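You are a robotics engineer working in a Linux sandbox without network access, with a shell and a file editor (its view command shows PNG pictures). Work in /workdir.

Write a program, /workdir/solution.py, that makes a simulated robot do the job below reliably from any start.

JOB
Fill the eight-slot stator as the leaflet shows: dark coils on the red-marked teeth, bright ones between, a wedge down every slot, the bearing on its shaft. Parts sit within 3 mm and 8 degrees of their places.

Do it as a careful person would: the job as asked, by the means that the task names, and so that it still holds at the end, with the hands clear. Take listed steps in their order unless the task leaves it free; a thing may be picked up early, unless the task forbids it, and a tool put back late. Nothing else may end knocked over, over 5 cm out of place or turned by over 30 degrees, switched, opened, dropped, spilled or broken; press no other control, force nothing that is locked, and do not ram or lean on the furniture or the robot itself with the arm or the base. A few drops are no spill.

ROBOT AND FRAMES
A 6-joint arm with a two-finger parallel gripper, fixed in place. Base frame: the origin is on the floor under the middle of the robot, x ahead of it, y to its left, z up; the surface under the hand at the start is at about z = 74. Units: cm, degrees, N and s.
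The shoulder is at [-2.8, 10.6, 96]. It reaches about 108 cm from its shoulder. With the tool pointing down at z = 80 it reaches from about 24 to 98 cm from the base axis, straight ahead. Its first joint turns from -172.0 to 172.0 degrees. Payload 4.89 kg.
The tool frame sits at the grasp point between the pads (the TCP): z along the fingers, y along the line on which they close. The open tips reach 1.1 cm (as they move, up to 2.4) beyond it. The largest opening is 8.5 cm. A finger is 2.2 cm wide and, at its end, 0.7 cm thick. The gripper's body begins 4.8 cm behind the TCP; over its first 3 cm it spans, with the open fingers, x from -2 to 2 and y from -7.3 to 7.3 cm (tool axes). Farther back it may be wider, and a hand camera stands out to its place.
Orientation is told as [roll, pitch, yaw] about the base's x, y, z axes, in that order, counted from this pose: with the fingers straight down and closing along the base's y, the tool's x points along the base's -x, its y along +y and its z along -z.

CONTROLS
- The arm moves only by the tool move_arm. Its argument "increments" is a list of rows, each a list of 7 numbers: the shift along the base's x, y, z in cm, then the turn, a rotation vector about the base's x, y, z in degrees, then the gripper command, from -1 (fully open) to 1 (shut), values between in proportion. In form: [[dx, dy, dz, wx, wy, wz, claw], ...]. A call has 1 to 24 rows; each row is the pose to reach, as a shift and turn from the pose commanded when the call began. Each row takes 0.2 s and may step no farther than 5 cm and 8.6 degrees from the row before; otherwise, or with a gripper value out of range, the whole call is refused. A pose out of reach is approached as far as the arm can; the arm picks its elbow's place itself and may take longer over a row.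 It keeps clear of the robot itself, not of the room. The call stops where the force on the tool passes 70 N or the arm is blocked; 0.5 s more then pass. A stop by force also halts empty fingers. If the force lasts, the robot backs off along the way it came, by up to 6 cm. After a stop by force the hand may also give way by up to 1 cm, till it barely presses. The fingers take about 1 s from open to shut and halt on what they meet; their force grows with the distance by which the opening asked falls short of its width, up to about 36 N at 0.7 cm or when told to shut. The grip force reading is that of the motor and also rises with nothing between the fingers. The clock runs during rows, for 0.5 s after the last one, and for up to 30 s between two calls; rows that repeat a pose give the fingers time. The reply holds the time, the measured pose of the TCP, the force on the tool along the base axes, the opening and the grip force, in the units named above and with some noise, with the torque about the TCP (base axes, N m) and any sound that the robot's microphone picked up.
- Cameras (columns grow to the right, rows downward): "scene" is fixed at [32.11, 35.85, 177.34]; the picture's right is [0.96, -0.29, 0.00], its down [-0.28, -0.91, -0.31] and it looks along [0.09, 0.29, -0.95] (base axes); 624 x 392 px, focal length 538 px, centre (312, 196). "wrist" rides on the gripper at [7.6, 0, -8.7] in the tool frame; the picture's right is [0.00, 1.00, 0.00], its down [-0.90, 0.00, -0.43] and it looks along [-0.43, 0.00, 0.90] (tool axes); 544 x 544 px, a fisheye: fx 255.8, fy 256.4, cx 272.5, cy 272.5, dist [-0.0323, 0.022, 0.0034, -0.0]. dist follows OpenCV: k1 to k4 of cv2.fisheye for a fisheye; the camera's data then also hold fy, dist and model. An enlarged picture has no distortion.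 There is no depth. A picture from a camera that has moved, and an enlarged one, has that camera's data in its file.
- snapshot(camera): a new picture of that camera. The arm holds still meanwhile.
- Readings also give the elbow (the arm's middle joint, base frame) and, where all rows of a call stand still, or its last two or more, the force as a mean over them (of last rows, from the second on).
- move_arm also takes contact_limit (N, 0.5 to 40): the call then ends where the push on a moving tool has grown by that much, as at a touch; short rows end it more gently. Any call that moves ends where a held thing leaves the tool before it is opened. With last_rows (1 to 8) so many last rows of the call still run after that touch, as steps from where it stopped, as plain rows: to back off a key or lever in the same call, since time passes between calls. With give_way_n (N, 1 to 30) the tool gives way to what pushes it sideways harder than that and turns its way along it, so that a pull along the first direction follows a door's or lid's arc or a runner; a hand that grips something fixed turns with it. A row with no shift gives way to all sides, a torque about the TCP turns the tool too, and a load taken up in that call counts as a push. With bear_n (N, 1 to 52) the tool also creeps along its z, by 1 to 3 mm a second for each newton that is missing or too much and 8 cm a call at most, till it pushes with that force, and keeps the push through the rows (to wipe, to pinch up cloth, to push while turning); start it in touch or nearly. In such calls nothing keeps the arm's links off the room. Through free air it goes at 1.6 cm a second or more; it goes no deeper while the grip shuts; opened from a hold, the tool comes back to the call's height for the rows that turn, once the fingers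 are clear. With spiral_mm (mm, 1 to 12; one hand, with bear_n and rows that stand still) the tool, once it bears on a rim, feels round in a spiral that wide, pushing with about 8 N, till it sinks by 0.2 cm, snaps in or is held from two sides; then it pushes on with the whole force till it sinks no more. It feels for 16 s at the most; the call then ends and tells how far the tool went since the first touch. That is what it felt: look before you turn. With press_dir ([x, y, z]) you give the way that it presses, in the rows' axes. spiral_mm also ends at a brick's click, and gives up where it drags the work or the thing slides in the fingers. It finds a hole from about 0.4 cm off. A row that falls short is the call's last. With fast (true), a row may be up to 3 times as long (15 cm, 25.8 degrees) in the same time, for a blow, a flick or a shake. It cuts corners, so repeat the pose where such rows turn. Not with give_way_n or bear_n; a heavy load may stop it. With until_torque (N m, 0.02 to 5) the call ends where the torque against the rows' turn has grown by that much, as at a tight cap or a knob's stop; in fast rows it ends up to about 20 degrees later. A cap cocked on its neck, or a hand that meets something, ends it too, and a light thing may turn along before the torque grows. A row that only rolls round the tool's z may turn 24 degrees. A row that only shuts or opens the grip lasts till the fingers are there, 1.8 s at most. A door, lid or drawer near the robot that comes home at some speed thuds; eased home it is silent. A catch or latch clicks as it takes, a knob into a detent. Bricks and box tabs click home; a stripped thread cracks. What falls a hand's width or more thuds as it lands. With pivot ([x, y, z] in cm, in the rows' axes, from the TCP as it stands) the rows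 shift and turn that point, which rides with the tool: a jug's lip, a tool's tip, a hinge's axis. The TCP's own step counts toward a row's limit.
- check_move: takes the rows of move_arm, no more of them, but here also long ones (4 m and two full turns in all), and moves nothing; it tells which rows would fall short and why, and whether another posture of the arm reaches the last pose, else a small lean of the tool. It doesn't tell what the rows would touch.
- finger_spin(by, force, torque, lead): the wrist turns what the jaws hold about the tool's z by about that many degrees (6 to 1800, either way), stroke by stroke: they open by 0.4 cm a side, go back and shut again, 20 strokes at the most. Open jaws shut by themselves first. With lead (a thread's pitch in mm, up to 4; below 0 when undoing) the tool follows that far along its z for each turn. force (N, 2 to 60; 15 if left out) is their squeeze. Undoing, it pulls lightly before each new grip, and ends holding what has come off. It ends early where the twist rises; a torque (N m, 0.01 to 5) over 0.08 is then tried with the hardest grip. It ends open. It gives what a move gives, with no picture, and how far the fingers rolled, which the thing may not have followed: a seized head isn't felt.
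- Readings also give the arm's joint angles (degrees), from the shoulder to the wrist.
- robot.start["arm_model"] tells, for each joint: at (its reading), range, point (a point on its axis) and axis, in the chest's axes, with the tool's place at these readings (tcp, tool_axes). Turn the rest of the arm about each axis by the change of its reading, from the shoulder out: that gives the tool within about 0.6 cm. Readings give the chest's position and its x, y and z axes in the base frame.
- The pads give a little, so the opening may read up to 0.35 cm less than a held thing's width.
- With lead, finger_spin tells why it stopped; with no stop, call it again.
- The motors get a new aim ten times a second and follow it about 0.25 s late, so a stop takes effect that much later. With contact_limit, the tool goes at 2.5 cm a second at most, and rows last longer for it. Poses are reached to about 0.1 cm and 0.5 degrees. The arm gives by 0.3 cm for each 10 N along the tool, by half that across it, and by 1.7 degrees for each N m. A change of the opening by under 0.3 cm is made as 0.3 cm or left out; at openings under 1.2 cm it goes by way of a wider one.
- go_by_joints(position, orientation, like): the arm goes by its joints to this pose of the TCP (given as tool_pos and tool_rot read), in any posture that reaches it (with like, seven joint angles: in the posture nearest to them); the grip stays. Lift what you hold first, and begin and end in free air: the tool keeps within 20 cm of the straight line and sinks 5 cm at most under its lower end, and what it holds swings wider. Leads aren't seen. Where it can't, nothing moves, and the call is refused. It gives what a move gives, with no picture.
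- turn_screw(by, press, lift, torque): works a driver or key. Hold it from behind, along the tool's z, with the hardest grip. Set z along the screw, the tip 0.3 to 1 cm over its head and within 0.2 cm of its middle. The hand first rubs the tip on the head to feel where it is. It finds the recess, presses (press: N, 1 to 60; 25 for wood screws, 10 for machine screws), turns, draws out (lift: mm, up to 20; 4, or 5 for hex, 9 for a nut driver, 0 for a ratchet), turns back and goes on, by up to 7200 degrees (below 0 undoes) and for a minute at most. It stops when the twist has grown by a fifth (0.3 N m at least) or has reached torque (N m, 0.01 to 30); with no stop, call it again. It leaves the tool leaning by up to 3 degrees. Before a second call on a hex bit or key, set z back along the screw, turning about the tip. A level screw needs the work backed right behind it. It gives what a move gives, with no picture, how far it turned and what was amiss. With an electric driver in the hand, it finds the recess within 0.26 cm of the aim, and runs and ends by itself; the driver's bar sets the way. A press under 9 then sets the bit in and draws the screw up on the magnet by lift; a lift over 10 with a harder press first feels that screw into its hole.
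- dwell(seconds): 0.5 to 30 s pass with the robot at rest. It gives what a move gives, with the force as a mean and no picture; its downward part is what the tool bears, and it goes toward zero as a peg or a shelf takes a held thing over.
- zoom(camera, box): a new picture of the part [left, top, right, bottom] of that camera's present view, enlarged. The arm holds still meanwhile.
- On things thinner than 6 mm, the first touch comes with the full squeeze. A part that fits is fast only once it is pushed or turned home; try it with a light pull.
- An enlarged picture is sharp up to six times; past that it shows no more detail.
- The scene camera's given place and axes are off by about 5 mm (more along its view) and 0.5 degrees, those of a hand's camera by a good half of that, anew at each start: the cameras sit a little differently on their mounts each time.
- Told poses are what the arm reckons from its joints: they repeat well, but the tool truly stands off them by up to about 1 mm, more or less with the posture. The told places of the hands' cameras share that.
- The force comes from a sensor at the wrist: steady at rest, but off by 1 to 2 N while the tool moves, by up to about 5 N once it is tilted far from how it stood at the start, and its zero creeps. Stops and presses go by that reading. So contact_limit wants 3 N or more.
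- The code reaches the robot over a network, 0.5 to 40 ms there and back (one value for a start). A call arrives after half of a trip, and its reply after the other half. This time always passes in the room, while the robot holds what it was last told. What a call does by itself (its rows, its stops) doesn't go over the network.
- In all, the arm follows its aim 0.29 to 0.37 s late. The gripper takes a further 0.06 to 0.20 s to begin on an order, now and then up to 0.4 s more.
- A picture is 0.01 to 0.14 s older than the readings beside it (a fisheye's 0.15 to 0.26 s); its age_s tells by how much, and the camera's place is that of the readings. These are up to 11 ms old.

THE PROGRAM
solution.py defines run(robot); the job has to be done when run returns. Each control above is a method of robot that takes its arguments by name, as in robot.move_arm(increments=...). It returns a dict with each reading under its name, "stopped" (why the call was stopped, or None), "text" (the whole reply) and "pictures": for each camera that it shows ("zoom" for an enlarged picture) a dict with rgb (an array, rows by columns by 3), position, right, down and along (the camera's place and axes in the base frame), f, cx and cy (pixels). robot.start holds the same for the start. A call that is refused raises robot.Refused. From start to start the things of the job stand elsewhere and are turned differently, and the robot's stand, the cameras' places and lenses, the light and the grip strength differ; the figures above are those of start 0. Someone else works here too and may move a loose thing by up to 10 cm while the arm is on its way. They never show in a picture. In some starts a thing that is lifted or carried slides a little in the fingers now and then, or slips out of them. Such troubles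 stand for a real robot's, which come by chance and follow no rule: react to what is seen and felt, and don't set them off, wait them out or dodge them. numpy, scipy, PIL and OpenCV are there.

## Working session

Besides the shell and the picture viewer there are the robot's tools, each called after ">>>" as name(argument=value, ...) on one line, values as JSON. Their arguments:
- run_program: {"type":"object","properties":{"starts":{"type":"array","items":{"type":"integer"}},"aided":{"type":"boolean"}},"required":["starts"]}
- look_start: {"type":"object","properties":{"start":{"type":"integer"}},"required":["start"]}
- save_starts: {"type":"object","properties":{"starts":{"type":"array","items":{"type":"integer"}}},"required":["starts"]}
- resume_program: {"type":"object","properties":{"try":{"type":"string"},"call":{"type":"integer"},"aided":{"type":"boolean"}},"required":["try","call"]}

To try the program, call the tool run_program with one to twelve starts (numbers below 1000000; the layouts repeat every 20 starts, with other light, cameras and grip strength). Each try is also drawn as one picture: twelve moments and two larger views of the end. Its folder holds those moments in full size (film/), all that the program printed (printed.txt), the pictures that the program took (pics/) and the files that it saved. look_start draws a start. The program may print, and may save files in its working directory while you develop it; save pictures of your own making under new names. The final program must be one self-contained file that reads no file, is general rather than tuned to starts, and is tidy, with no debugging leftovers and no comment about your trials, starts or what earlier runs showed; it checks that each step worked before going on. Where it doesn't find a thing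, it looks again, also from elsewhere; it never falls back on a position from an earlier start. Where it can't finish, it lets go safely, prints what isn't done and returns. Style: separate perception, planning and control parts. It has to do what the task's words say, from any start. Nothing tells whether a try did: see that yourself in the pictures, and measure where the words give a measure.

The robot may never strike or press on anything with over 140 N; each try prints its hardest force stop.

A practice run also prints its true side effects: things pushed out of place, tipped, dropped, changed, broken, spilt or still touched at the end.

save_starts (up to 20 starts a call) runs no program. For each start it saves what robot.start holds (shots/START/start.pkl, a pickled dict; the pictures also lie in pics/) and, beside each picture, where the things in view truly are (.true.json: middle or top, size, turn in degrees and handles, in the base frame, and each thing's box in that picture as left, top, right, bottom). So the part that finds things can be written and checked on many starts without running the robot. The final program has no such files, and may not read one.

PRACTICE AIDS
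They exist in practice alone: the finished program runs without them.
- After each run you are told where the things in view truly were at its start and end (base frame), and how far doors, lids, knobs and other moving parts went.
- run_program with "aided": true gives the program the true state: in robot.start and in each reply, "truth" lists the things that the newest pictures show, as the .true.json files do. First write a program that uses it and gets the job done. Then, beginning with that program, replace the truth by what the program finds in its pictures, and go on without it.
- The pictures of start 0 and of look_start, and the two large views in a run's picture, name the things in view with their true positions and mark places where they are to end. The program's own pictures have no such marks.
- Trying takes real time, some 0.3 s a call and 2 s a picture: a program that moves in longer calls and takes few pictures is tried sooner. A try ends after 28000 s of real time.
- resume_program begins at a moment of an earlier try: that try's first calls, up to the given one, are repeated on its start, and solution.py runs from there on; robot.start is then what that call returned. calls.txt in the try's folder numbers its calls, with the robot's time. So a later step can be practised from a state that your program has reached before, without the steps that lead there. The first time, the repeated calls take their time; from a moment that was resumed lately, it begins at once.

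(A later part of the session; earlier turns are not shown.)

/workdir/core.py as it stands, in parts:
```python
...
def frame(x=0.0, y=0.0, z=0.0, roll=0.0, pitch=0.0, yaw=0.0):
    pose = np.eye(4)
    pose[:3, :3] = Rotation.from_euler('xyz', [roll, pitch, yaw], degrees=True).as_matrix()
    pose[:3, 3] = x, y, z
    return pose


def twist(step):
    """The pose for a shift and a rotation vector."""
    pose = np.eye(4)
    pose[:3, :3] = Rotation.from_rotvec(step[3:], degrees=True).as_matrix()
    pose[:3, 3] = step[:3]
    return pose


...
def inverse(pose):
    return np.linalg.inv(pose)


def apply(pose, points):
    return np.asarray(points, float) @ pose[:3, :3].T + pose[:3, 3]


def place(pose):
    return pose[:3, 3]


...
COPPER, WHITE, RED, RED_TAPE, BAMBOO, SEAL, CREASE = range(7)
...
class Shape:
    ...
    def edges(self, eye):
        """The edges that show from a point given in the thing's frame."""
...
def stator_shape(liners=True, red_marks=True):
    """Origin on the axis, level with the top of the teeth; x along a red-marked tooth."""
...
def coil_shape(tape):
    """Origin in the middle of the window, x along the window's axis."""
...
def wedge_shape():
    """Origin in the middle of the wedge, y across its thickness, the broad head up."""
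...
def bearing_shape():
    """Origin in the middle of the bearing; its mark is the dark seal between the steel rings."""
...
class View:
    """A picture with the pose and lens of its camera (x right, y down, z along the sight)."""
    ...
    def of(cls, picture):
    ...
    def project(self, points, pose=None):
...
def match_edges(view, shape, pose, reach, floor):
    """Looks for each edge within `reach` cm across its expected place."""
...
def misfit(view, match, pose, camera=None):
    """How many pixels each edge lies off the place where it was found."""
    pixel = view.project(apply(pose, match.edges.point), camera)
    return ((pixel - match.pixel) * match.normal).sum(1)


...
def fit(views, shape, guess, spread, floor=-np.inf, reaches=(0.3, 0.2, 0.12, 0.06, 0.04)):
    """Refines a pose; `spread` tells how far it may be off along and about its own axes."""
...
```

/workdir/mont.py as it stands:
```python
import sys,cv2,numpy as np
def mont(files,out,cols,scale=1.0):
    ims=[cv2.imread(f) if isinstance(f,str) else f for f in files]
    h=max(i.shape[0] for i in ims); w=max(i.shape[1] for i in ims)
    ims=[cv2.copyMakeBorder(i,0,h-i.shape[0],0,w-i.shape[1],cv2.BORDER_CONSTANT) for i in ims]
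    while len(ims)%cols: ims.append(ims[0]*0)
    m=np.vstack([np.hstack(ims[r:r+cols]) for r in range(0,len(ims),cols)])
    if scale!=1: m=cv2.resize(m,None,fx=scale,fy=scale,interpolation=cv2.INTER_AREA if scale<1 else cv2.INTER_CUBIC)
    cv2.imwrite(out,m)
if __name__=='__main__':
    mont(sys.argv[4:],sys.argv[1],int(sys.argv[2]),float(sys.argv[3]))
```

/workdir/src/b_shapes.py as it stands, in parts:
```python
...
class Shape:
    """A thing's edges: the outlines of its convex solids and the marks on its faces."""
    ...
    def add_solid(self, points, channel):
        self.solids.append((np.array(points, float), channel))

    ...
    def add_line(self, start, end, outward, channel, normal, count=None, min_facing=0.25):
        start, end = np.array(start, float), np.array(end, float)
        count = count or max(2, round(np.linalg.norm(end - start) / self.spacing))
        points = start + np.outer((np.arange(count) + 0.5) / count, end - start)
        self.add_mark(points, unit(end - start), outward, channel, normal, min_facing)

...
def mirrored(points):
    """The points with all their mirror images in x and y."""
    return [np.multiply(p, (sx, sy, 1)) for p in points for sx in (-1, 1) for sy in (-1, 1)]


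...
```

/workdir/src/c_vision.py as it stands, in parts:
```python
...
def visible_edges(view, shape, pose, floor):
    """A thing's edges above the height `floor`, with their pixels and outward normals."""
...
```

View /workdir/start0/pics/000_wrist.png

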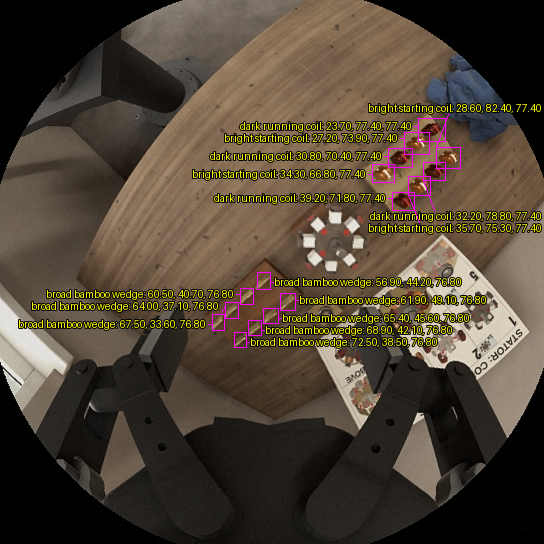

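```bash
cd /workdir && cat runs/008_start2/solution.py | sed -n '/^def run/,$p' && cat runs/008_start2/printed.txt | cut -c1-220 | head -60 && python3 -c "
import pickle,cv2,numpy as np
from mont import mont
L6=pickle.load(open('runs/006_start2/log.pkl','rb'));L7=pickle.load(open('runs/007_start2/log.pkl','rb'));L8=pickle.load(open('runs/008_start2/log.pkl','rb'))
ims=[z['rgb'][...,::-1].copy() for z in [L6[1],L6[4],L6[11],L6[12],L6[16],L6[19],L7[3],L7[5],L8[2],L8[3],L8[5],L8[6],L8[11],L8[13],L8[14]]]
mont(ims,'pics/m.png',5,0.6)
"
```

```text
def run(robot):
    a=Arm(robot); e=Eye(a)
    S=np.array([43.142,67.12,83.21]); K=rpy(0,0,44.9); Z=np.array([0,0,1.])
    def rep(r,Y,tag): print(tag,'F',(Y.T@r['contact_force']).round(1),'pos',(Y.T@(r['tool_pos']-S)).round(2),'cmd',(Y.T@(a.p-S)).round(2),r['finger_gap'],r['grasp_force'],r['stopped'] or '',r.get('sound',''))
    def coil(v,yaw,off):
        C=S+K@[-1.5,v,0]; C[2]=79.5
        a.go([*a.p[:2],94]); a.go([*C[:2],94],K,g=claw(3.8)); a.go(C+K@[-off,0,-0.2],K); a.go(g=1,hold=3); a.go(a.p+1.5*Z,step=.5); a.go([*a.p[:2],94])
        Y=K@rpy(0,0,yaw); T=S+Y@[-6.28-.8-.3-off,0,-1.05+2.2-.2]
        a.go([*T[:2],94],Y); a.go(T)
        a.go(T+Y@[2.2,0,0],step=.3); rep(a.last,Y,'coil')
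        for i in range(6):
            r=a.go(a.p+Y@[.2,0,0]); rep(r,Y,i)
            if np.linalg.norm(r['contact_force'])>8: break
        e.look(a.p+Y@[off+1,0,-1.5],4.5,'in')
        rep(a.go(g=claw(3.0),hold=3),Y,'open'); rep(a.go(a.p+Y@[-1,0,0],step=.3),Y,'back'); rep(a.go(a.p+6*Z),Y,'up')
    coil(21,0,.6); coil(31,90,.6); coil(16,45,1.0)
    e.look(S,7,'after')
    def wedge(v,yaw,turn,gap):
        W=S+K@[-1.5,v,0]; W[2]=78.3
        G=K@rpy(0,0,turn)
        a.go([*a.p[:2],94]); a.go([*W[:2],94],G,g=claw(gap)); a.go(W+1.4*Z); e.look(W-Z,3.5,'wopen'); show(a.go(g=1,hold=3)); show(a.go(a.p+2*Z,step=.5)); a.go([*a.p[:2],94]); e.look(a.p-3*Z,3,'wheld')
        Y=K@rpy(0,0,yaw); T=S+Y@[-5.44,0,3.2+1.4+.3]
        a.go([*T[:2],94],Y@rpy(0,0,turn)); settle(a,T,a.R); e.look(a.p-3.5*Z,4,'wpre')
        for i in range(8):
            r=a.go(a.p-.2*Z); rep(r,Y,i)
            if np.linalg.norm(r['contact_force'])>20: break
        rep(a.go(g=claw(gap),hold=3),Y,'open'); rep(a.go(a.p+3*Z),Y,'up'); e.look(S+Y@[-5.4,0,0],4,'wafter')
    wedge(-16,22.5,90,1.5); wedge(-21,67.5,0,4.5)
    B=np.array([62.6,68.85,75.7])
    a.go([*a.p[:2],96]); a.go([*B[:2],96],K,g=claw(5.5)); a.go(B+1.7*Z); e.look(B,3.5,'b'); show(a.go(g=1,hold=3)); show(a.go(a.p+2*Z,step=.5)); a.go([*a.p[:2],96]); e.look(a.p-1.7*Z,3,'bheld')
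    a.go([*S[:2],96]); settle(a,S+(5.2+.55+1.7+.3)*Z,K); e.look(a.p-2.5*Z,4,'bpre')
    for i in range(24):
        r=a.go(a.p-.2*Z); rep(r,K,i)
        if np.linalg.norm(r['contact_force'])>20: break
    rep(a.go(g=claw(5),hold=3),K,'open'); a.go(a.p+6*Z); e.look(S,7,'end')
    e.save()
coil F [-0.4 -0.4 -0.2] pos [-5.72 -0.02  0.94] cmd [-5.78 -0.    0.95] 2.65 26.6  
0 F [-0.4 -0.2 -0.1] pos [-5.59  0.04  0.94] cmd [-5.58 -0.    0.95] 2.65 26.0  
1 F [-0.4 -0.1  0.1] pos [-5.4   0.01  0.92] cmd [-5.38  0.    0.95] 2.65 26.0  
2 F [-0.6 -0.1 -0.5] pos [-5.17  0.03  0.9 ] cmd [-5.18  0.    0.95] 2.65 26.2  
3 F [-0.3 -0.1 -0.7] pos [-4.99 -0.04  1.  ] cmd [-4.98  0.    0.95] 2.65 25.9  
4 F [-0.4  0.5 -0.5] pos [-4.76 -0.01  0.97] cmd [-4.78  0.    0.95] 2.65 26.1  
5 F [-4.6  0.9  0.4] pos [-4.71 -0.02  0.96] cmd [-4.58  0.    0.95] 2.65 25.8  
open F [-0.4 -0.2 -0.2] pos [-4.72 -0.03  0.95] cmd [-4.58  0.    0.95] 3.03 0.0  
back F [0.4 0.  0.5] pos [-5.55 -0.02  0.96] cmd [-5.58  0.    0.95] 3.03 0.2  
up F [-0.1 -0.  -0.2] pos [-5.59 -0.02  6.99] cmd [-5.58  0.    6.95] 3.03 0.0  
coil F [-0.6  0.1 -0.4] pos [-5.75  0.05  0.95] cmd [-5.78 -0.    0.95] 2.65 25.3  
0 F [-0.3  0.1 -0.2] pos [-5.56 -0.02  0.93] cmd [-5.58 -0.    0.95] 2.65 25.4  
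1 F [-0.4  0.2 -0.3] pos [-5.31 -0.    0.92] cmd [-5.38 -0.    0.95] 2.65 25.5  
2 F [-0.6  0.1 -0.5] pos [-5.22 -0.03  0.92] cmd [-5.18  0.    0.95] 2.65 25.7  
3 F [-0.5  0.1 -0.2] pos [-4.98  0.03  0.89] cmd [-4.98  0.    0.95] 2.65 25.2  
4 F [-0.6 -0.2 -0.2] pos [-4.81 -0.04  0.98] cmd [-4.78  0.    0.95] 2.65 26.0  
5 F [-5.4  0.3 -0.2] pos [-4.76  0.02  0.98] cmd [-4.58  0.    0.95] 2.65 25.6  
open F [-0.1 -0.1 -0.1] pos [-4.76  0.02  0.97] cmd [-4.58  0.    0.95] 3.03 0.0  
back F [ 0.3  0.  -0.3] pos [-5.57  0.01  0.99] cmd [-5.58  0.    0.95] 3.03 0.0  
up F [ 0.1 -0.2 -0.3] pos [-5.56  0.03  6.96] cmd [-5.58  0.    6.95] 3.03 0.0  
coil F [-0.5 -0.3 -0.2] pos [-6.16  0.02  0.93] cmd [-6.18  0.    0.95] 2.65 26.0  
0 F [-0.5 -0.   0.1] pos [-6.05  0.01  0.93] cmd [-5.98  0.    0.95] 2.65 25.8  
1 F [-0.6 -0.5  0. ] pos [-5.81  0.    0.92] cmd [-5.78  0.    0.95] 2.65 25.7  
2 F [-0.8 -0.3  0. ] pos [-5.57  0.01  0.9 ] cmd [-5.58  0.    0.95] 2.65 25.6  
3 F [-0.5 -0.3 -0.5] pos [-5.35 -0.01  0.96] cmd [-5.38  0.    0.95] 2.65 26.2  
4 F [-0.3 -0.2 -0.7] pos [-5.17 -0.01  0.94] cmd [-5.18  0.    0.95] 2.65 26.0  
5 F [-5.6  0.1  0.7] pos [-5.12  0.02  0.94] cmd [-4.98  0.    0.95] 2.65 26.3  
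open F [-0.6 -0.3  0.1] pos [-5.13  0.03  0.93] cmd [-4.98  0.    0.95] 3.03 0.1  
back F [ 0.  -0.2 -0.1] pos [-5.99  0.    0.93] cmd [-5.98  0.    0.95] 3.03 0.1  
up F [-0.2 -0.1 -0.4] pos [-6.01 -0.02  6.91] cmd [-5.98  0.    6.95] 3.03 0.0  
 91.7 [53.34, 54.75, 79.66] [0.0, 0.1, 134.9] F [0.7, 0.4, 0.5] M [0.08, -0.06, 0.02] gap 0.27 21.6 None {'mean force': [0.76, 0.53, 0.36]}
 93.3 [53.37, 54.76, 81.68] [0.0, 0.1, 134.8] F [0.1, -0.4, -0.5] M [0.05, -0.01, 0.01] gap 0.27 20.9 None {}
  settle [0.05 0.03 0.01] [-0.18  0.08  0.1 ]
  settle [-0.04 -0.   -0.01] [ 0.5 -0.1  0.1]
  settle [-0.04 -0.   -0.01] [-0.18  0.08  0.1 ]
0 F [-0.3 -0.1  0.5] pos [-5.49  0.03  4.71] cmd [-5.43  0.03  4.69] 0.27 21.0  
1 F [-0.3 -0.5  0.1] pos [-5.47  0.03  4.51] cmd [-5.43  0.03  4.49] 0.27 21.2  
2 F [ 0.8 -0.4  0.8] pos [-5.47  0.04  4.34] cmd [-5.43  0.03  4.29] 0.27 20.8  
3 F [ 1.  -0.5  0.8] pos [-5.41  0.06  4.08] cmd [-5.43  0.03  4.09] 0.27 21.3  
4 F [ 0.3 -0.5  1. ] pos [-5.41  0.05  3.88] cmd [-5.43  0.03  3.89] 0.27 20.5  
5 F [ 0.3 -0.6  0.3] pos [-5.4   0.04  3.67] cmd [-5.43  0.03  3.69] 0.27 21.0  
6 F [ 0.1 -0.4  0.7] pos [-5.41  0.05  3.49] cmd [-5.43  0.03  3.49] 0.27 21.0  
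7 F [-1.1 -0.1  4.7] pos [-5.41  0.05  3.48] cmd [-5.43  0.03  3.29] 0.27 20.0  
open F [-0.4 -0.3  0.9] pos [-5.41  0.05  3.52] cmd [-5.43  0.03  3.29] 1.5 0.0  
up F [-0.1 -0.5 -0.4] pos [-5.44  0.05  6.28] cmd [-5.43  0.03  6.29] 1.5 0.0  
 121.1 [56.94, 51.2, 80.01] [-0.2, -0.2, 45.1] F [-0.2, 1.2, 8.7] M [-0.1, -0.11, 0.01] gap 3.84 25.7 None {'mean force': [-0.41, 0.75, 8.39]}
 122.8 [56.86, 51.2, 81.65] [0.1, 0.1, 45.1] F [0.3, -0.3, -0.4] M [0.04, 0.0, 0.0] gap 3.84 26.1 None {}
  settle [ 0.05 -0.01  0.01] [-0.05 -0.13  0.3 ]
  settle [-0.05 -0.01  0.  ] [-0.05 -0.13 -0.2 ]
  settle [ 0.05  0.07 -0.01] [-0.05 -0.13 -0.2 ]
0 F [-0.3 -0.1  0.5] pos [-5.39 -0.04  4.68] cmd [-5.41 -0.05  4.7 ] 3.84 26.2  
1 F [-0.1 -0.1  0.7] pos [-5.4  -0.06  4.48] cmd [-5.41 -0.05  4.5 ] 3.84 25.8  
2 F [-0.5 -0.1  0.6] pos [-5.39 -0.04  4.28] cmd [-5.41 -0.05  4.3 ] 3.84 25.9  
3 F [-0.3 -0.4  0.5] pos [-5.41 -0.05  4.08] cmd [-5.41 -0.05  4.1 ] 3.84 25.1  
4 F [-0.4 -0.5  0.8] pos [-5.38 -0.03  3.86] cmd [-5.41 -0.05  3.9 ] 3.84 25.8  
5 F [-0.6 -0.3  0.4] pos [-5.39 -0.01  3.68] cmd [-5.41 -0.05  3.7 ] 3.84 25.6  
6 F [-0.4 -0.2  0.9] pos [-5.4  -0.01  3.48] cmd [-5.41 -0.05  3.5 ] 3.84 25.9  
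7 F [-0.2  0.4  3.9] pos [-5.41 -0.02  3.43] cmd [-5.41 -0.05  3.3 ] 3.84 26.3  
open F [-0.1 -1.1  2.8] pos [-5.4  -0.04  3.37] cmd [-5.41 -0.05  3.3 ] 4.56 0.1  
up F [-0.4 -0.5 -0.1] pos [-5.41 -0.02  6.28] cmd [-5.41 -0.05  6.3 ] 4.52 0.0  
```

View /workdir/pics/m.png

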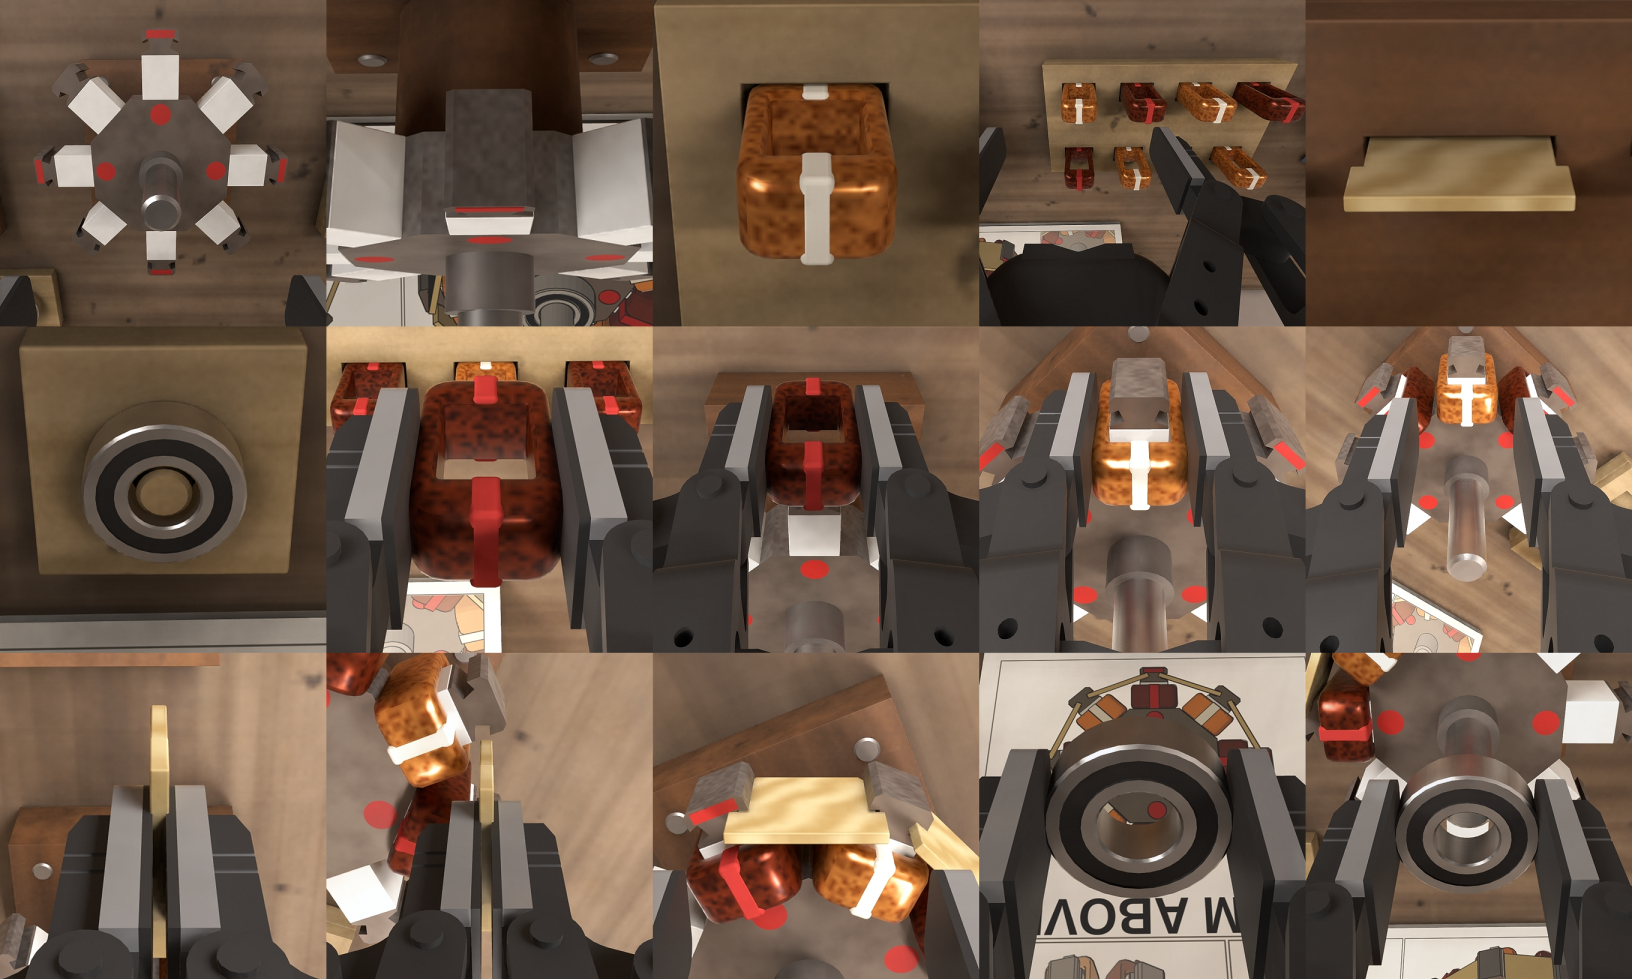

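```bash
cd /workdir && cat > dbg.py <<'EOF'
import pickle, numpy as np, cv2
from core import *
from mont import mont
np.set_printoptions(suppress=True,precision=3,linewidth=170)
def draw(view,shape,pose,floor=-np.inf,im=None):
    im=view.rgb[...,::-1].copy() if im is None else im
    m=match_edges(view,shape,pose,0.06,floor)
    px=view.project(apply(pose,m.edges.point)); e=np.abs(misfit(view,m,pose))
    sc=view.focal[0]/np.linalg.norm(place(pose)-place(view.pose))
    for p,f,d in zip(px,m.found,e):
        c=(0,255,0) if f and d<max(1,.04*sc) else ((0,255,255) if f else (255,0,255))
        cv2.circle(im,tuple(np.rint(p*16).astype(int).tolist()),24,c,-1,cv2.LINE_AA,4)
    return im
def pv(T): return np.r_[T[:3,3],Rotation.from_matrix(T[:3,:3]).as_euler('xyz',degrees=True)].round(3)
EOF
cat > t2.py <<'EOF'
from dbg import *
import time
L6=pickle.load(open('runs/006_start2/log.pkl','rb'));L7=pickle.load(open('runs/007_start2/log.pkl','rb'));L8=pickle.load(open('runs/008_start2/log.pkl','rb'))
x=np.load('x_stator.npy'); he=twist(x[14:])
def V(z):
    v=View.of(z); v.pose=v.pose@he; v.hand=frame(*z['state']['tool_pos'],*z['state']['tool_rot']); return v
S=frame(43.142,67.12,83.21,yaw=44.86)
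ims=[]
sh=stator_shape()
t=time.time();f=fit([V(z) for z in L6[:10]],sh,S@twist([.1,.1,.1,0,0,1]),[.5,.5,.5,.01,.01,3]); print(pv(f.pose),f.support,time.time()-t)
ims.append(draw(V(L6[1]),sh,f.pose))
cb=coil_shape(WHITE); cd=coil_shape(RED_TAPE); w=wedge_shape(); b=bearing_shape()
g=S@frame(-1.5,16,77.3-83.21)
for idx in ([10],[11],[13],[14],[10,11,13,14]):
    t=time.time();f=fit([V(L6[i]) for i in idx],cb,g@twist([.1,.1,.1,0,0,1]),[.5,.5,.5,3,3,5],floor=76.3); print(idx,pv(inverse(S)@f.pose),f.support,time.time()-t)
for i in (11,13): ims.append(draw(V(L6[i]),cb,f.pose,76.3))
g=S@frame(-1.5,-16,76.7-83.21,yaw=90)
for idx in ([15],[16],[17],[18],[15,16,17,18]):
    t=time.time();f=fit([V(L6[i]) for i in idx],w,g@twist([.1,.1,.1,0,0,1]),[.5,.5,.5,3,3,5],floor=76.3); print(idx,pv(inverse(S)@f.pose),f.support,time.time()-t)
for i in (16,17): ims.append(draw(V(L6[i]),w,f.pose,76.3))
f=fit([V(L6[19]),V(L8[12])],b,frame(62.6,68.85,75.7),[.5,.5,.5,3,3,.1]); print(pv(f.pose),f.support); ims.append(draw(V(L6[19]),b,f.pose))
for z,s,g in ((L7[3],cd,frame(0,0,-2)),(L7[5],cd,frame(0,0,-2)),(L8[2],cb,frame(1,0,-2)),(L8[5],w,frame(0,0,-3)),(L8[6],w,frame(0,0,-3)),(L8[13],b,frame(0,0,-1.8))):
    v=V(z); f=fit([v],s,v.hand@g,[.5,.03,.5,1,8,1],reaches=(.6,.4,.3,.2,.12,.06,.04)); print(z['tag'],pv(inverse(v.hand)@f.pose),f.support); ims.append(draw(v,s,f.pose))
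mont(ims,'pics/m.png',4,0.8)
EOF
python3 t2.py
```

```text
[43.145 67.118 83.222 -0.001  0.001 44.829] 0.5596134404243414 0.23940539360046387
[10] [-1.53  16.018 -5.624  0.026 -0.696 -0.102] 0.9253907444230244 0.03430628776550293
[11] [-1.689 16.011 -5.554 -0.036 -2.947  0.166] 0.8908895828287903 0.0461578369140625
[13] [-1.774 16.021 -5.878  0.02   3.295 -0.295] 0.8428460246413828 0.04332137107849121
[14] [-1.4  16.1  -5.81  0.    0.    1.  ] 0.0 0.0020918846130371094
[10, 11, 13, 14] [-1.662 16.016 -5.878 -0.017  3.565 -0.349] 0.5579538063361249 0.12259101867675781
[15] [ -1.6  -15.9   -6.41   0.     0.    91.  ] 0.0 0.0026612281799316406
[16] [ -1.6  -15.9   -6.41   0.     0.    91.  ] 0.0 0.0024530887603759766
[17] [ -1.6  -15.9   -6.41   0.     0.    91.  ] 0.0 0.0023832321166992188
[18] [ -1.6  -15.9   -6.41   0.     0.    91.  ] 0.0 0.0032007694244384766
[15, 16, 17, 18] [ -1.6  -15.9   -6.41   0.     0.    91.  ] 0.0 0.009107828140258789
[62.568 68.93  75.592 -0.007  0.991 -0.   ] 0.9722387027478554
held [ 0.456 -0.036 -1.898 -0.04   0.769 -0.263] 0.6690395144339203
pre [ 0.504 -0.039 -1.953 -0.011 -0.998  0.086] 0.7643699538568857
in [ 0.835  0.009 -1.945  0.054  0.524 -0.031] 0.6659574512313367
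wheld [ 0.05   0.037 -3.031 -0.07  -0.442 -0.695] 0.7287712305305115
wpre [-0.597  0.067 -2.304 -0.879  4.899  0.451] 0.7505712625946432
bheld [ 0.191 -0.005 -2.012  0.063  0.057  0.   ] 1.0000000000000002
```

View /workdir/pics/m.png

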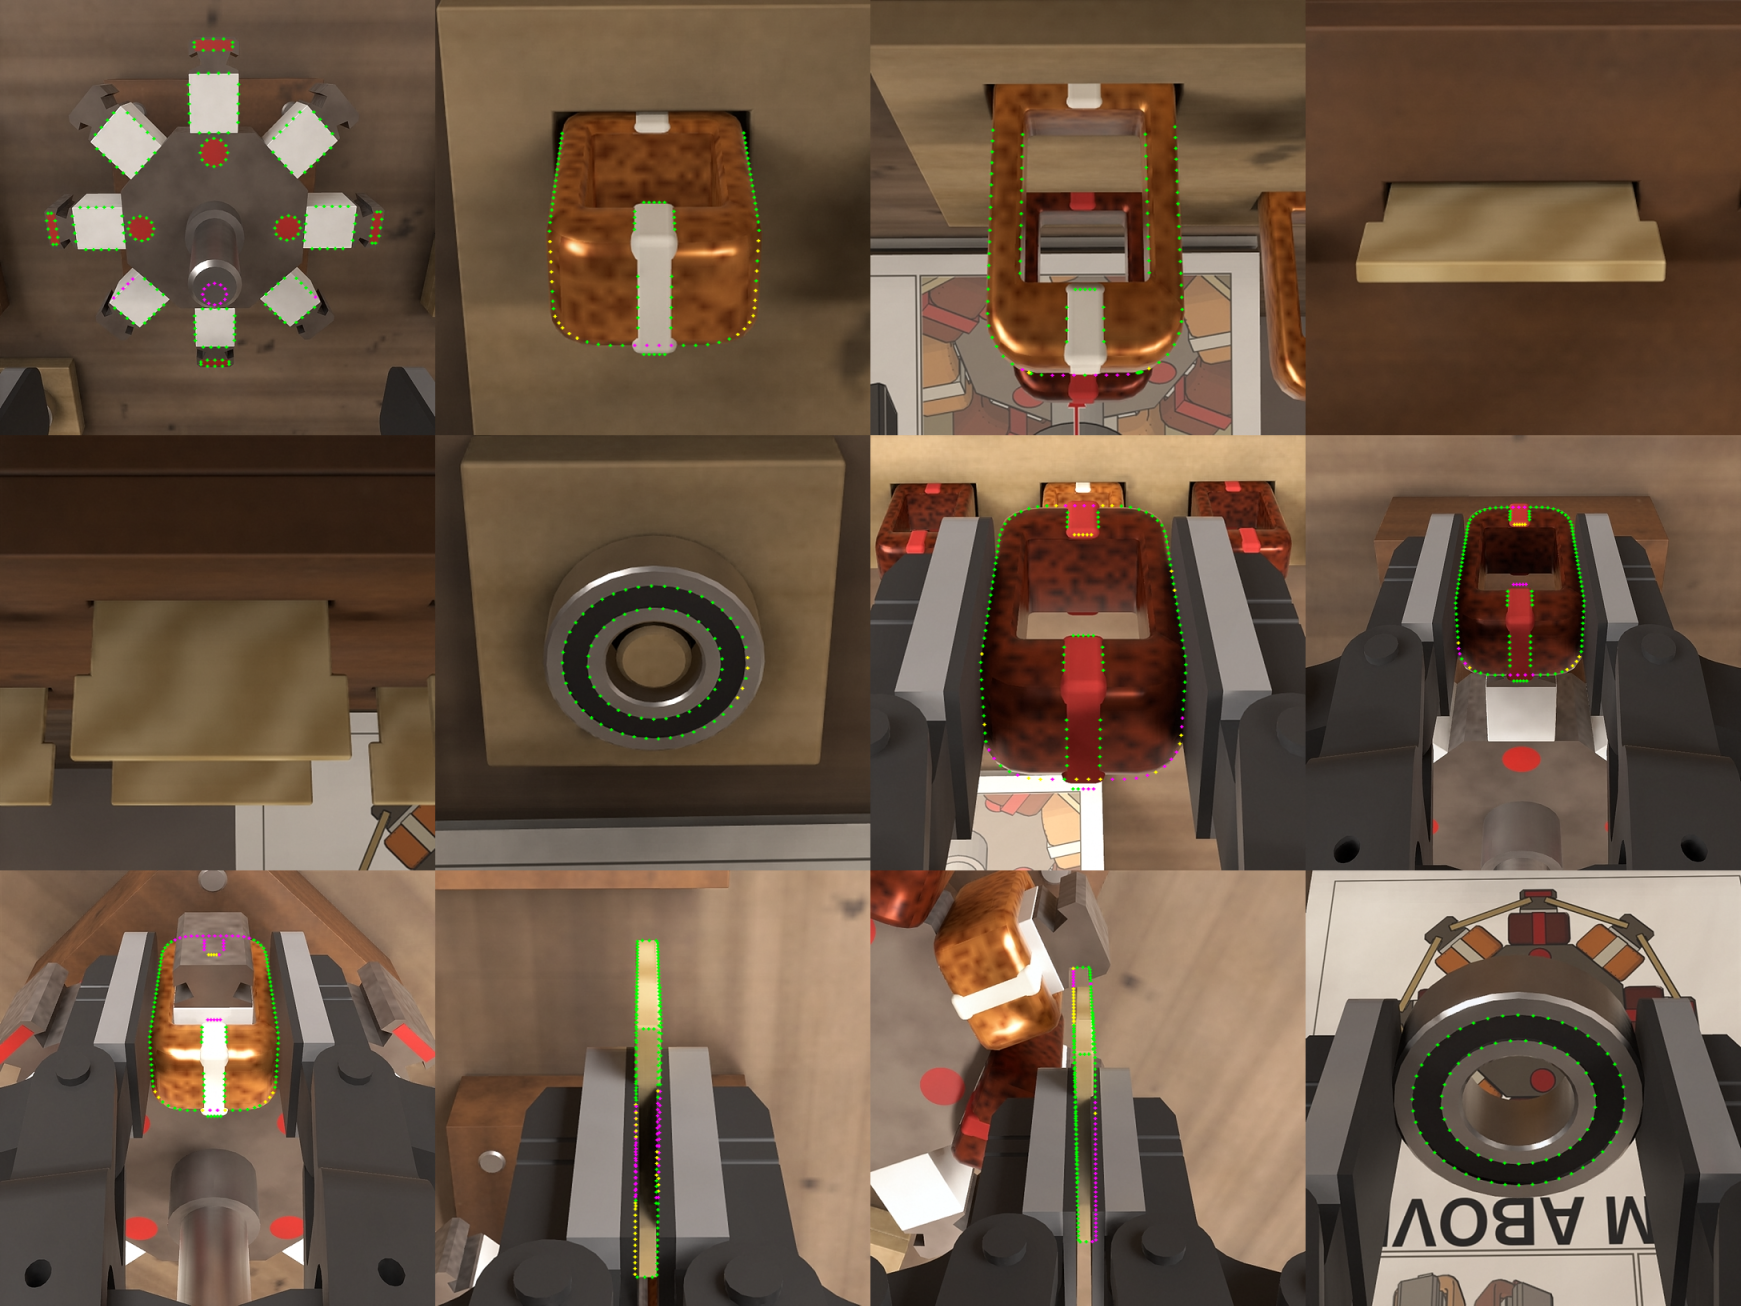

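```bash
cd /workdir && sed -n '/^def run/,$p' runs/006_start2/solution.py | tail -22; cat > t3.py <<'EOF'
from dbg import *
L6=pickle.load(open('runs/006_start2/log.pkl','rb'));L7=pickle.load(open('runs/007_start2/log.pkl','rb'));L8=pickle.load(open('runs/008_start2/log.pkl','rb'))
x=np.load('x_stator.npy'); he=twist(x[14:])
def V(z):
    v=View.of(z); v.pose=v.pose@he; v.hand=frame(*z['state']['tool_pos'],*z['state']['tool_rot']); return v
S=frame(43.142,67.12,83.21,yaw=44.86)
if __name__=='__main__':
    cb=coil_shape(WHITE); cd=coil_shape(RED_TAPE); w=wedge_shape()
    g=S@frame(-1.5,16,77.4-83.21)
    f=fit([V(L6[i]) for i in (10,11,13)],cb,g,[.5,.5,.5,.1,.1,5],floor=76.3); print(pv(inverse(S)@f.pose),f.support)
    ims=[]
    for i in (10,11,13):
        v=V(L6[i]); ims.append(draw(v,cb,f.pose,76.3))
    for vv in (-16,-21,-26):
        g=S@frame(-1.5,vv,76.8-83.21,yaw=90)
        for idx in ([15],[16],[17],[18],[15,16,17]):
            f=fit([V(L6[i]) for i in idx],w,g,[.5,.5,.5,3,3,5],floor=76.3); print(vv,idx,pv(inverse(S)@f.pose),f.support)
    mont(ims,'pics/m.png',3,1.1)
EOF
python3 t3.py
```

```text
    for yaw,tilt in ((45,-35),(22.5,-35),(0,-20)):
        Y=rpy(0,0,yaw)
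        a.go(S+Y@[-12,0,8],Y); a.go(S+Y@[-11,0,0],Y@rpy(0,tilt,0)); e.look(S+Y@[-5.3,0,-1.5],3,'side'); e.look(S,8,'side');a.go(S+Y@[-12,0,8],Y)
    # coil
    C=np.array([30.8,77.4,77.4])
    a.go(C+[0,0,17],K); a.go(C+K@[7.6,0,6],K); e.look(C+2*Z,2.5,'coiltop')
    a.go(C+K@[0,0,6],K); e.look(C,3,'coil'); e.look(C+K@[3,3,0],10,'coils')
    a.go(C+K@[-6,0,6],K); a.go(C+K@[-6,0,1],K@rpy(0,-35,0)); e.look(C,3,'coilside')
    a.go(C+K@[-6,0,17],K)
    Y=rpy(0,0,-45)
    C=np.array([20.2,88.0,77.4])
    a.go(C+Y@[0,0,17],Y);a.go(C+Y@[0,0,6],Y); e.look(C,3,'coil')
    a.go(C+Y@[0,0,17],Y)
    W=np.array([56.9,51.3,76.8])
    a.go(W+[0,0,17],K); a.go(W+K@[7.6,0,6],K); e.look(W+1.6*Z,2.5,'wtop')
    a.go(W+K@[0,0,6],K); e.look(W,3,'w')
    a.go(W+K@[-6,0,6],K); a.go(W+K@[-6,0,1],K@rpy(0,-35,0)); e.look(W,3,'wside')
    a.go(W+K@[-6,0,10],K); a.go(W+[0,0,10],Y); a.go(W+[0,0,6],Y); e.look(W,3,'w')
    B=np.array([62.6,68.9,75.7])
    a.go(W+[0,0,20],K); a.go(B+[0,0,20],K);a.go(B+K@[-2,0,6],K); e.look(B,3.5,'b')
    a.go(B+K@[-2,0,20],K,g=1,hold=6); e.snap('shut'); e.look(a.p,3,'shut'); show(a.last)
    e.save()
[-1.58  16.019 -5.85   0.043  0.042 -0.126] 0.7604370828951564
-16 [15] [ -1.5  -16.    -6.41   0.     0.    90.  ] 0.0
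-16 [16] [ -1.5  -16.    -6.41   0.     0.    90.  ] 0.0
-16 [17] [ -1.5  -16.    -6.41   0.     0.    90.  ] 0.0
-16 [18] [ -1.5  -16.    -6.41   0.     0.    90.  ] 0.0
-16 [15, 16, 17] [ -1.5  -16.    -6.41   0.     0.    90.  ] 0.0
-21 [15] [ -1.401 -20.958  -6.532  -0.057  -0.265  89.982] 1.0
-21 [16] [ -1.505 -21.025  -6.455  -1.553   0.045  89.983] 1.0
-21 [17] [ -1.442 -20.988  -6.549  -1.51   -0.231  91.156] 0.869865007264069
-21 [18] [ -1.433 -20.738  -6.171  -0.075  -1.961  89.901] 0.97677525345447
-21 [15, 16, 17] [ -1.399 -20.988  -6.556  -0.14    0.057  89.883] 0.7071971065943458
-26 [15] [ -1.5  -26.    -6.41   0.     0.    90.  ] 0.0
-26 [16] [ -1.5  -26.    -6.41   0.     0.    90.  ] 0.0
-26 [17] [ -1.5  -26.    -6.41   0.     0.    90.  ] 0.0
-26 [18] [ -1.5  -26.    -6.41   0.     0.    90.  ] 0.0
-26 [15, 16, 17] [ -1.5  -26.    -6.41   0.     0.    90.  ] 0.0
```

View /workdir/pics/m.png

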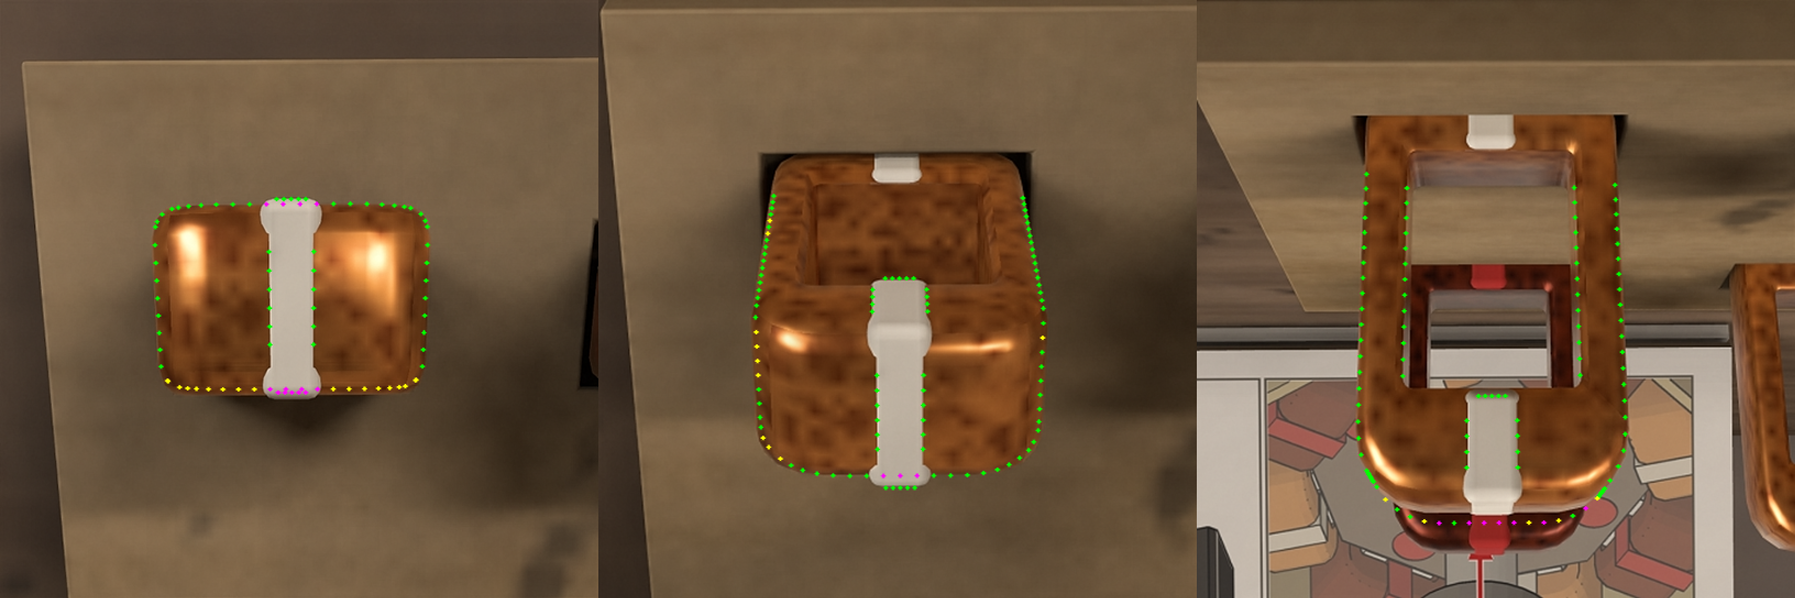

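```bash
cd /workdir && cat > t4.py <<'EOF'
from t3 import *
from scipy.optimize import minimize
def cs(p,tape=WHITE,marks=True):
    hx,hy,hz,corner,fillet,face,top,high,wide,tw1,tw2=p
    shape = Shape(0.15); half=(hx,hy,hz)
    quarter = np.radians(np.linspace(0, 90, 7)); body = []
    for a, b, side in itertools.product(quarter, quarter, (-1, 1)):
        radius = corner - fillet + fillet * np.cos(b)
        body.append((half[0] - fillet + fillet * np.sin(b), half[1] - corner + radius * np.cos(a), side * (half[2] - corner + radius * np.sin(a))))
    shape.add_solid(mirrored(body), COPPER)
    for end, side in itertools.product((-1, 1), repeat=2):
        shape.add_line((-0.45, tw1 * side, (hz+.02) * end), (0.45, tw1 * side, (hz+.02) * end),(0, side, 0), tape, (0, 0, end))
        shape.add_line((face * side, -0.16, top * end), (face * side, 0.16, top * end),(side, 0, 0), tape, (0.6 * -side, 0, 0.8 * end), 5, 0.75)
        shape.add_line((face * side, -0.16, high * end), (face * side, 0.16, high * end),(0, 0, -end), tape, (side, 0, 0), 5)
        for edge in (-1, 1):
            shape.add_line((face * side, tw2 * edge, 1.3 * end),(face * side, tw2 * edge, 1.75 * end), (0, edge, 0), tape, (side, 0, 0))
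        shape.add_line((0.5 * side, wide * end, -1.0), (0.5 * side, wide * end, 1.0),(0, -end, 0), COPPER, (side, 0, 0), min_facing=0.9)
    return shape
vs=[V(L6[i]) for i in (10,11,13)]
p=np.array([.76,1.29,2.16,.75,.2,.78,2.18,1.15,.87,.2,.24]); q=np.array([-1.55,16.02,-5.85,0])
def P(q): return S@frame(*q[:3],yaw=q[3])
for it in range(5):
    sh=cs(p); ms=[match_edges(v,sh,P(q),.12 if it<2 else .06,76.3) for v in vs]
    def res(x):
        s=cs(x[:11]); out=[]
        for v,m in zip(vs,ms):
            e,px,n=visible_edges(v,s,P(x[11:]),76.0)
            for pix,nn,ch,ok in zip(m.pixel,m.normal,m.edges.channel,m.found):
                if not ok: continue
                d=np.linalg.norm(px-pix,axis=1)+1e3*(e.channel!=ch)+1e3*(n@nn<.7); k=d.argmin()
                out.append((px[k]-pix)@n[k])
        return np.r_[out,(x[:11]-p0)/.05,(x[13]+5.85)/.03]
    p0=p.copy() if it==0 else p0
    r=least_squares(res,np.r_[p,q],loss='cauchy',diff_step=None,x_scale=.05,max_nfev=12,jac=lambda x:np.column_stack([(res(x+d)-res(x-d))/.01 for d in np.eye(15)*.005]))
    p,q=r.x[:11],r.x[11:]; print(p,q,np.median(np.abs(r.fun)))
mont([draw(v,cs(p),P(q),76.3) for v in vs],'pics/m.png',3,1.1)
EOF
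python3 t4.py
```

```text
[0.791 1.319 2.132 0.727 0.24  0.813 2.107 1.201 0.878 0.199 0.235] [-1.553 16.018 -5.892 -0.045] 0.5481657169814667
[0.79  1.314 2.088 0.677 0.221 0.815 2.075 1.174 0.879 0.199 0.235] [-1.552 16.018 -5.865 -0.183] 0.48974018348353826
[0.79  1.314 2.076 0.677 0.222 0.815 2.064 1.164 0.878 0.199 0.235] [-1.553 16.018 -5.853 -0.175] 0.46655128001696666
[0.79  1.314 2.089 0.682 0.224 0.815 2.073 1.173 0.878 0.199 0.235] [-1.553 16.019 -5.862 -0.182] 0.4929567075647163
[0.789 1.314 2.075 0.676 0.22  0.815 2.062 1.163 0.878 0.199 0.235] [-1.553 16.018 -5.851 -0.177] 0.4750638816906188
```

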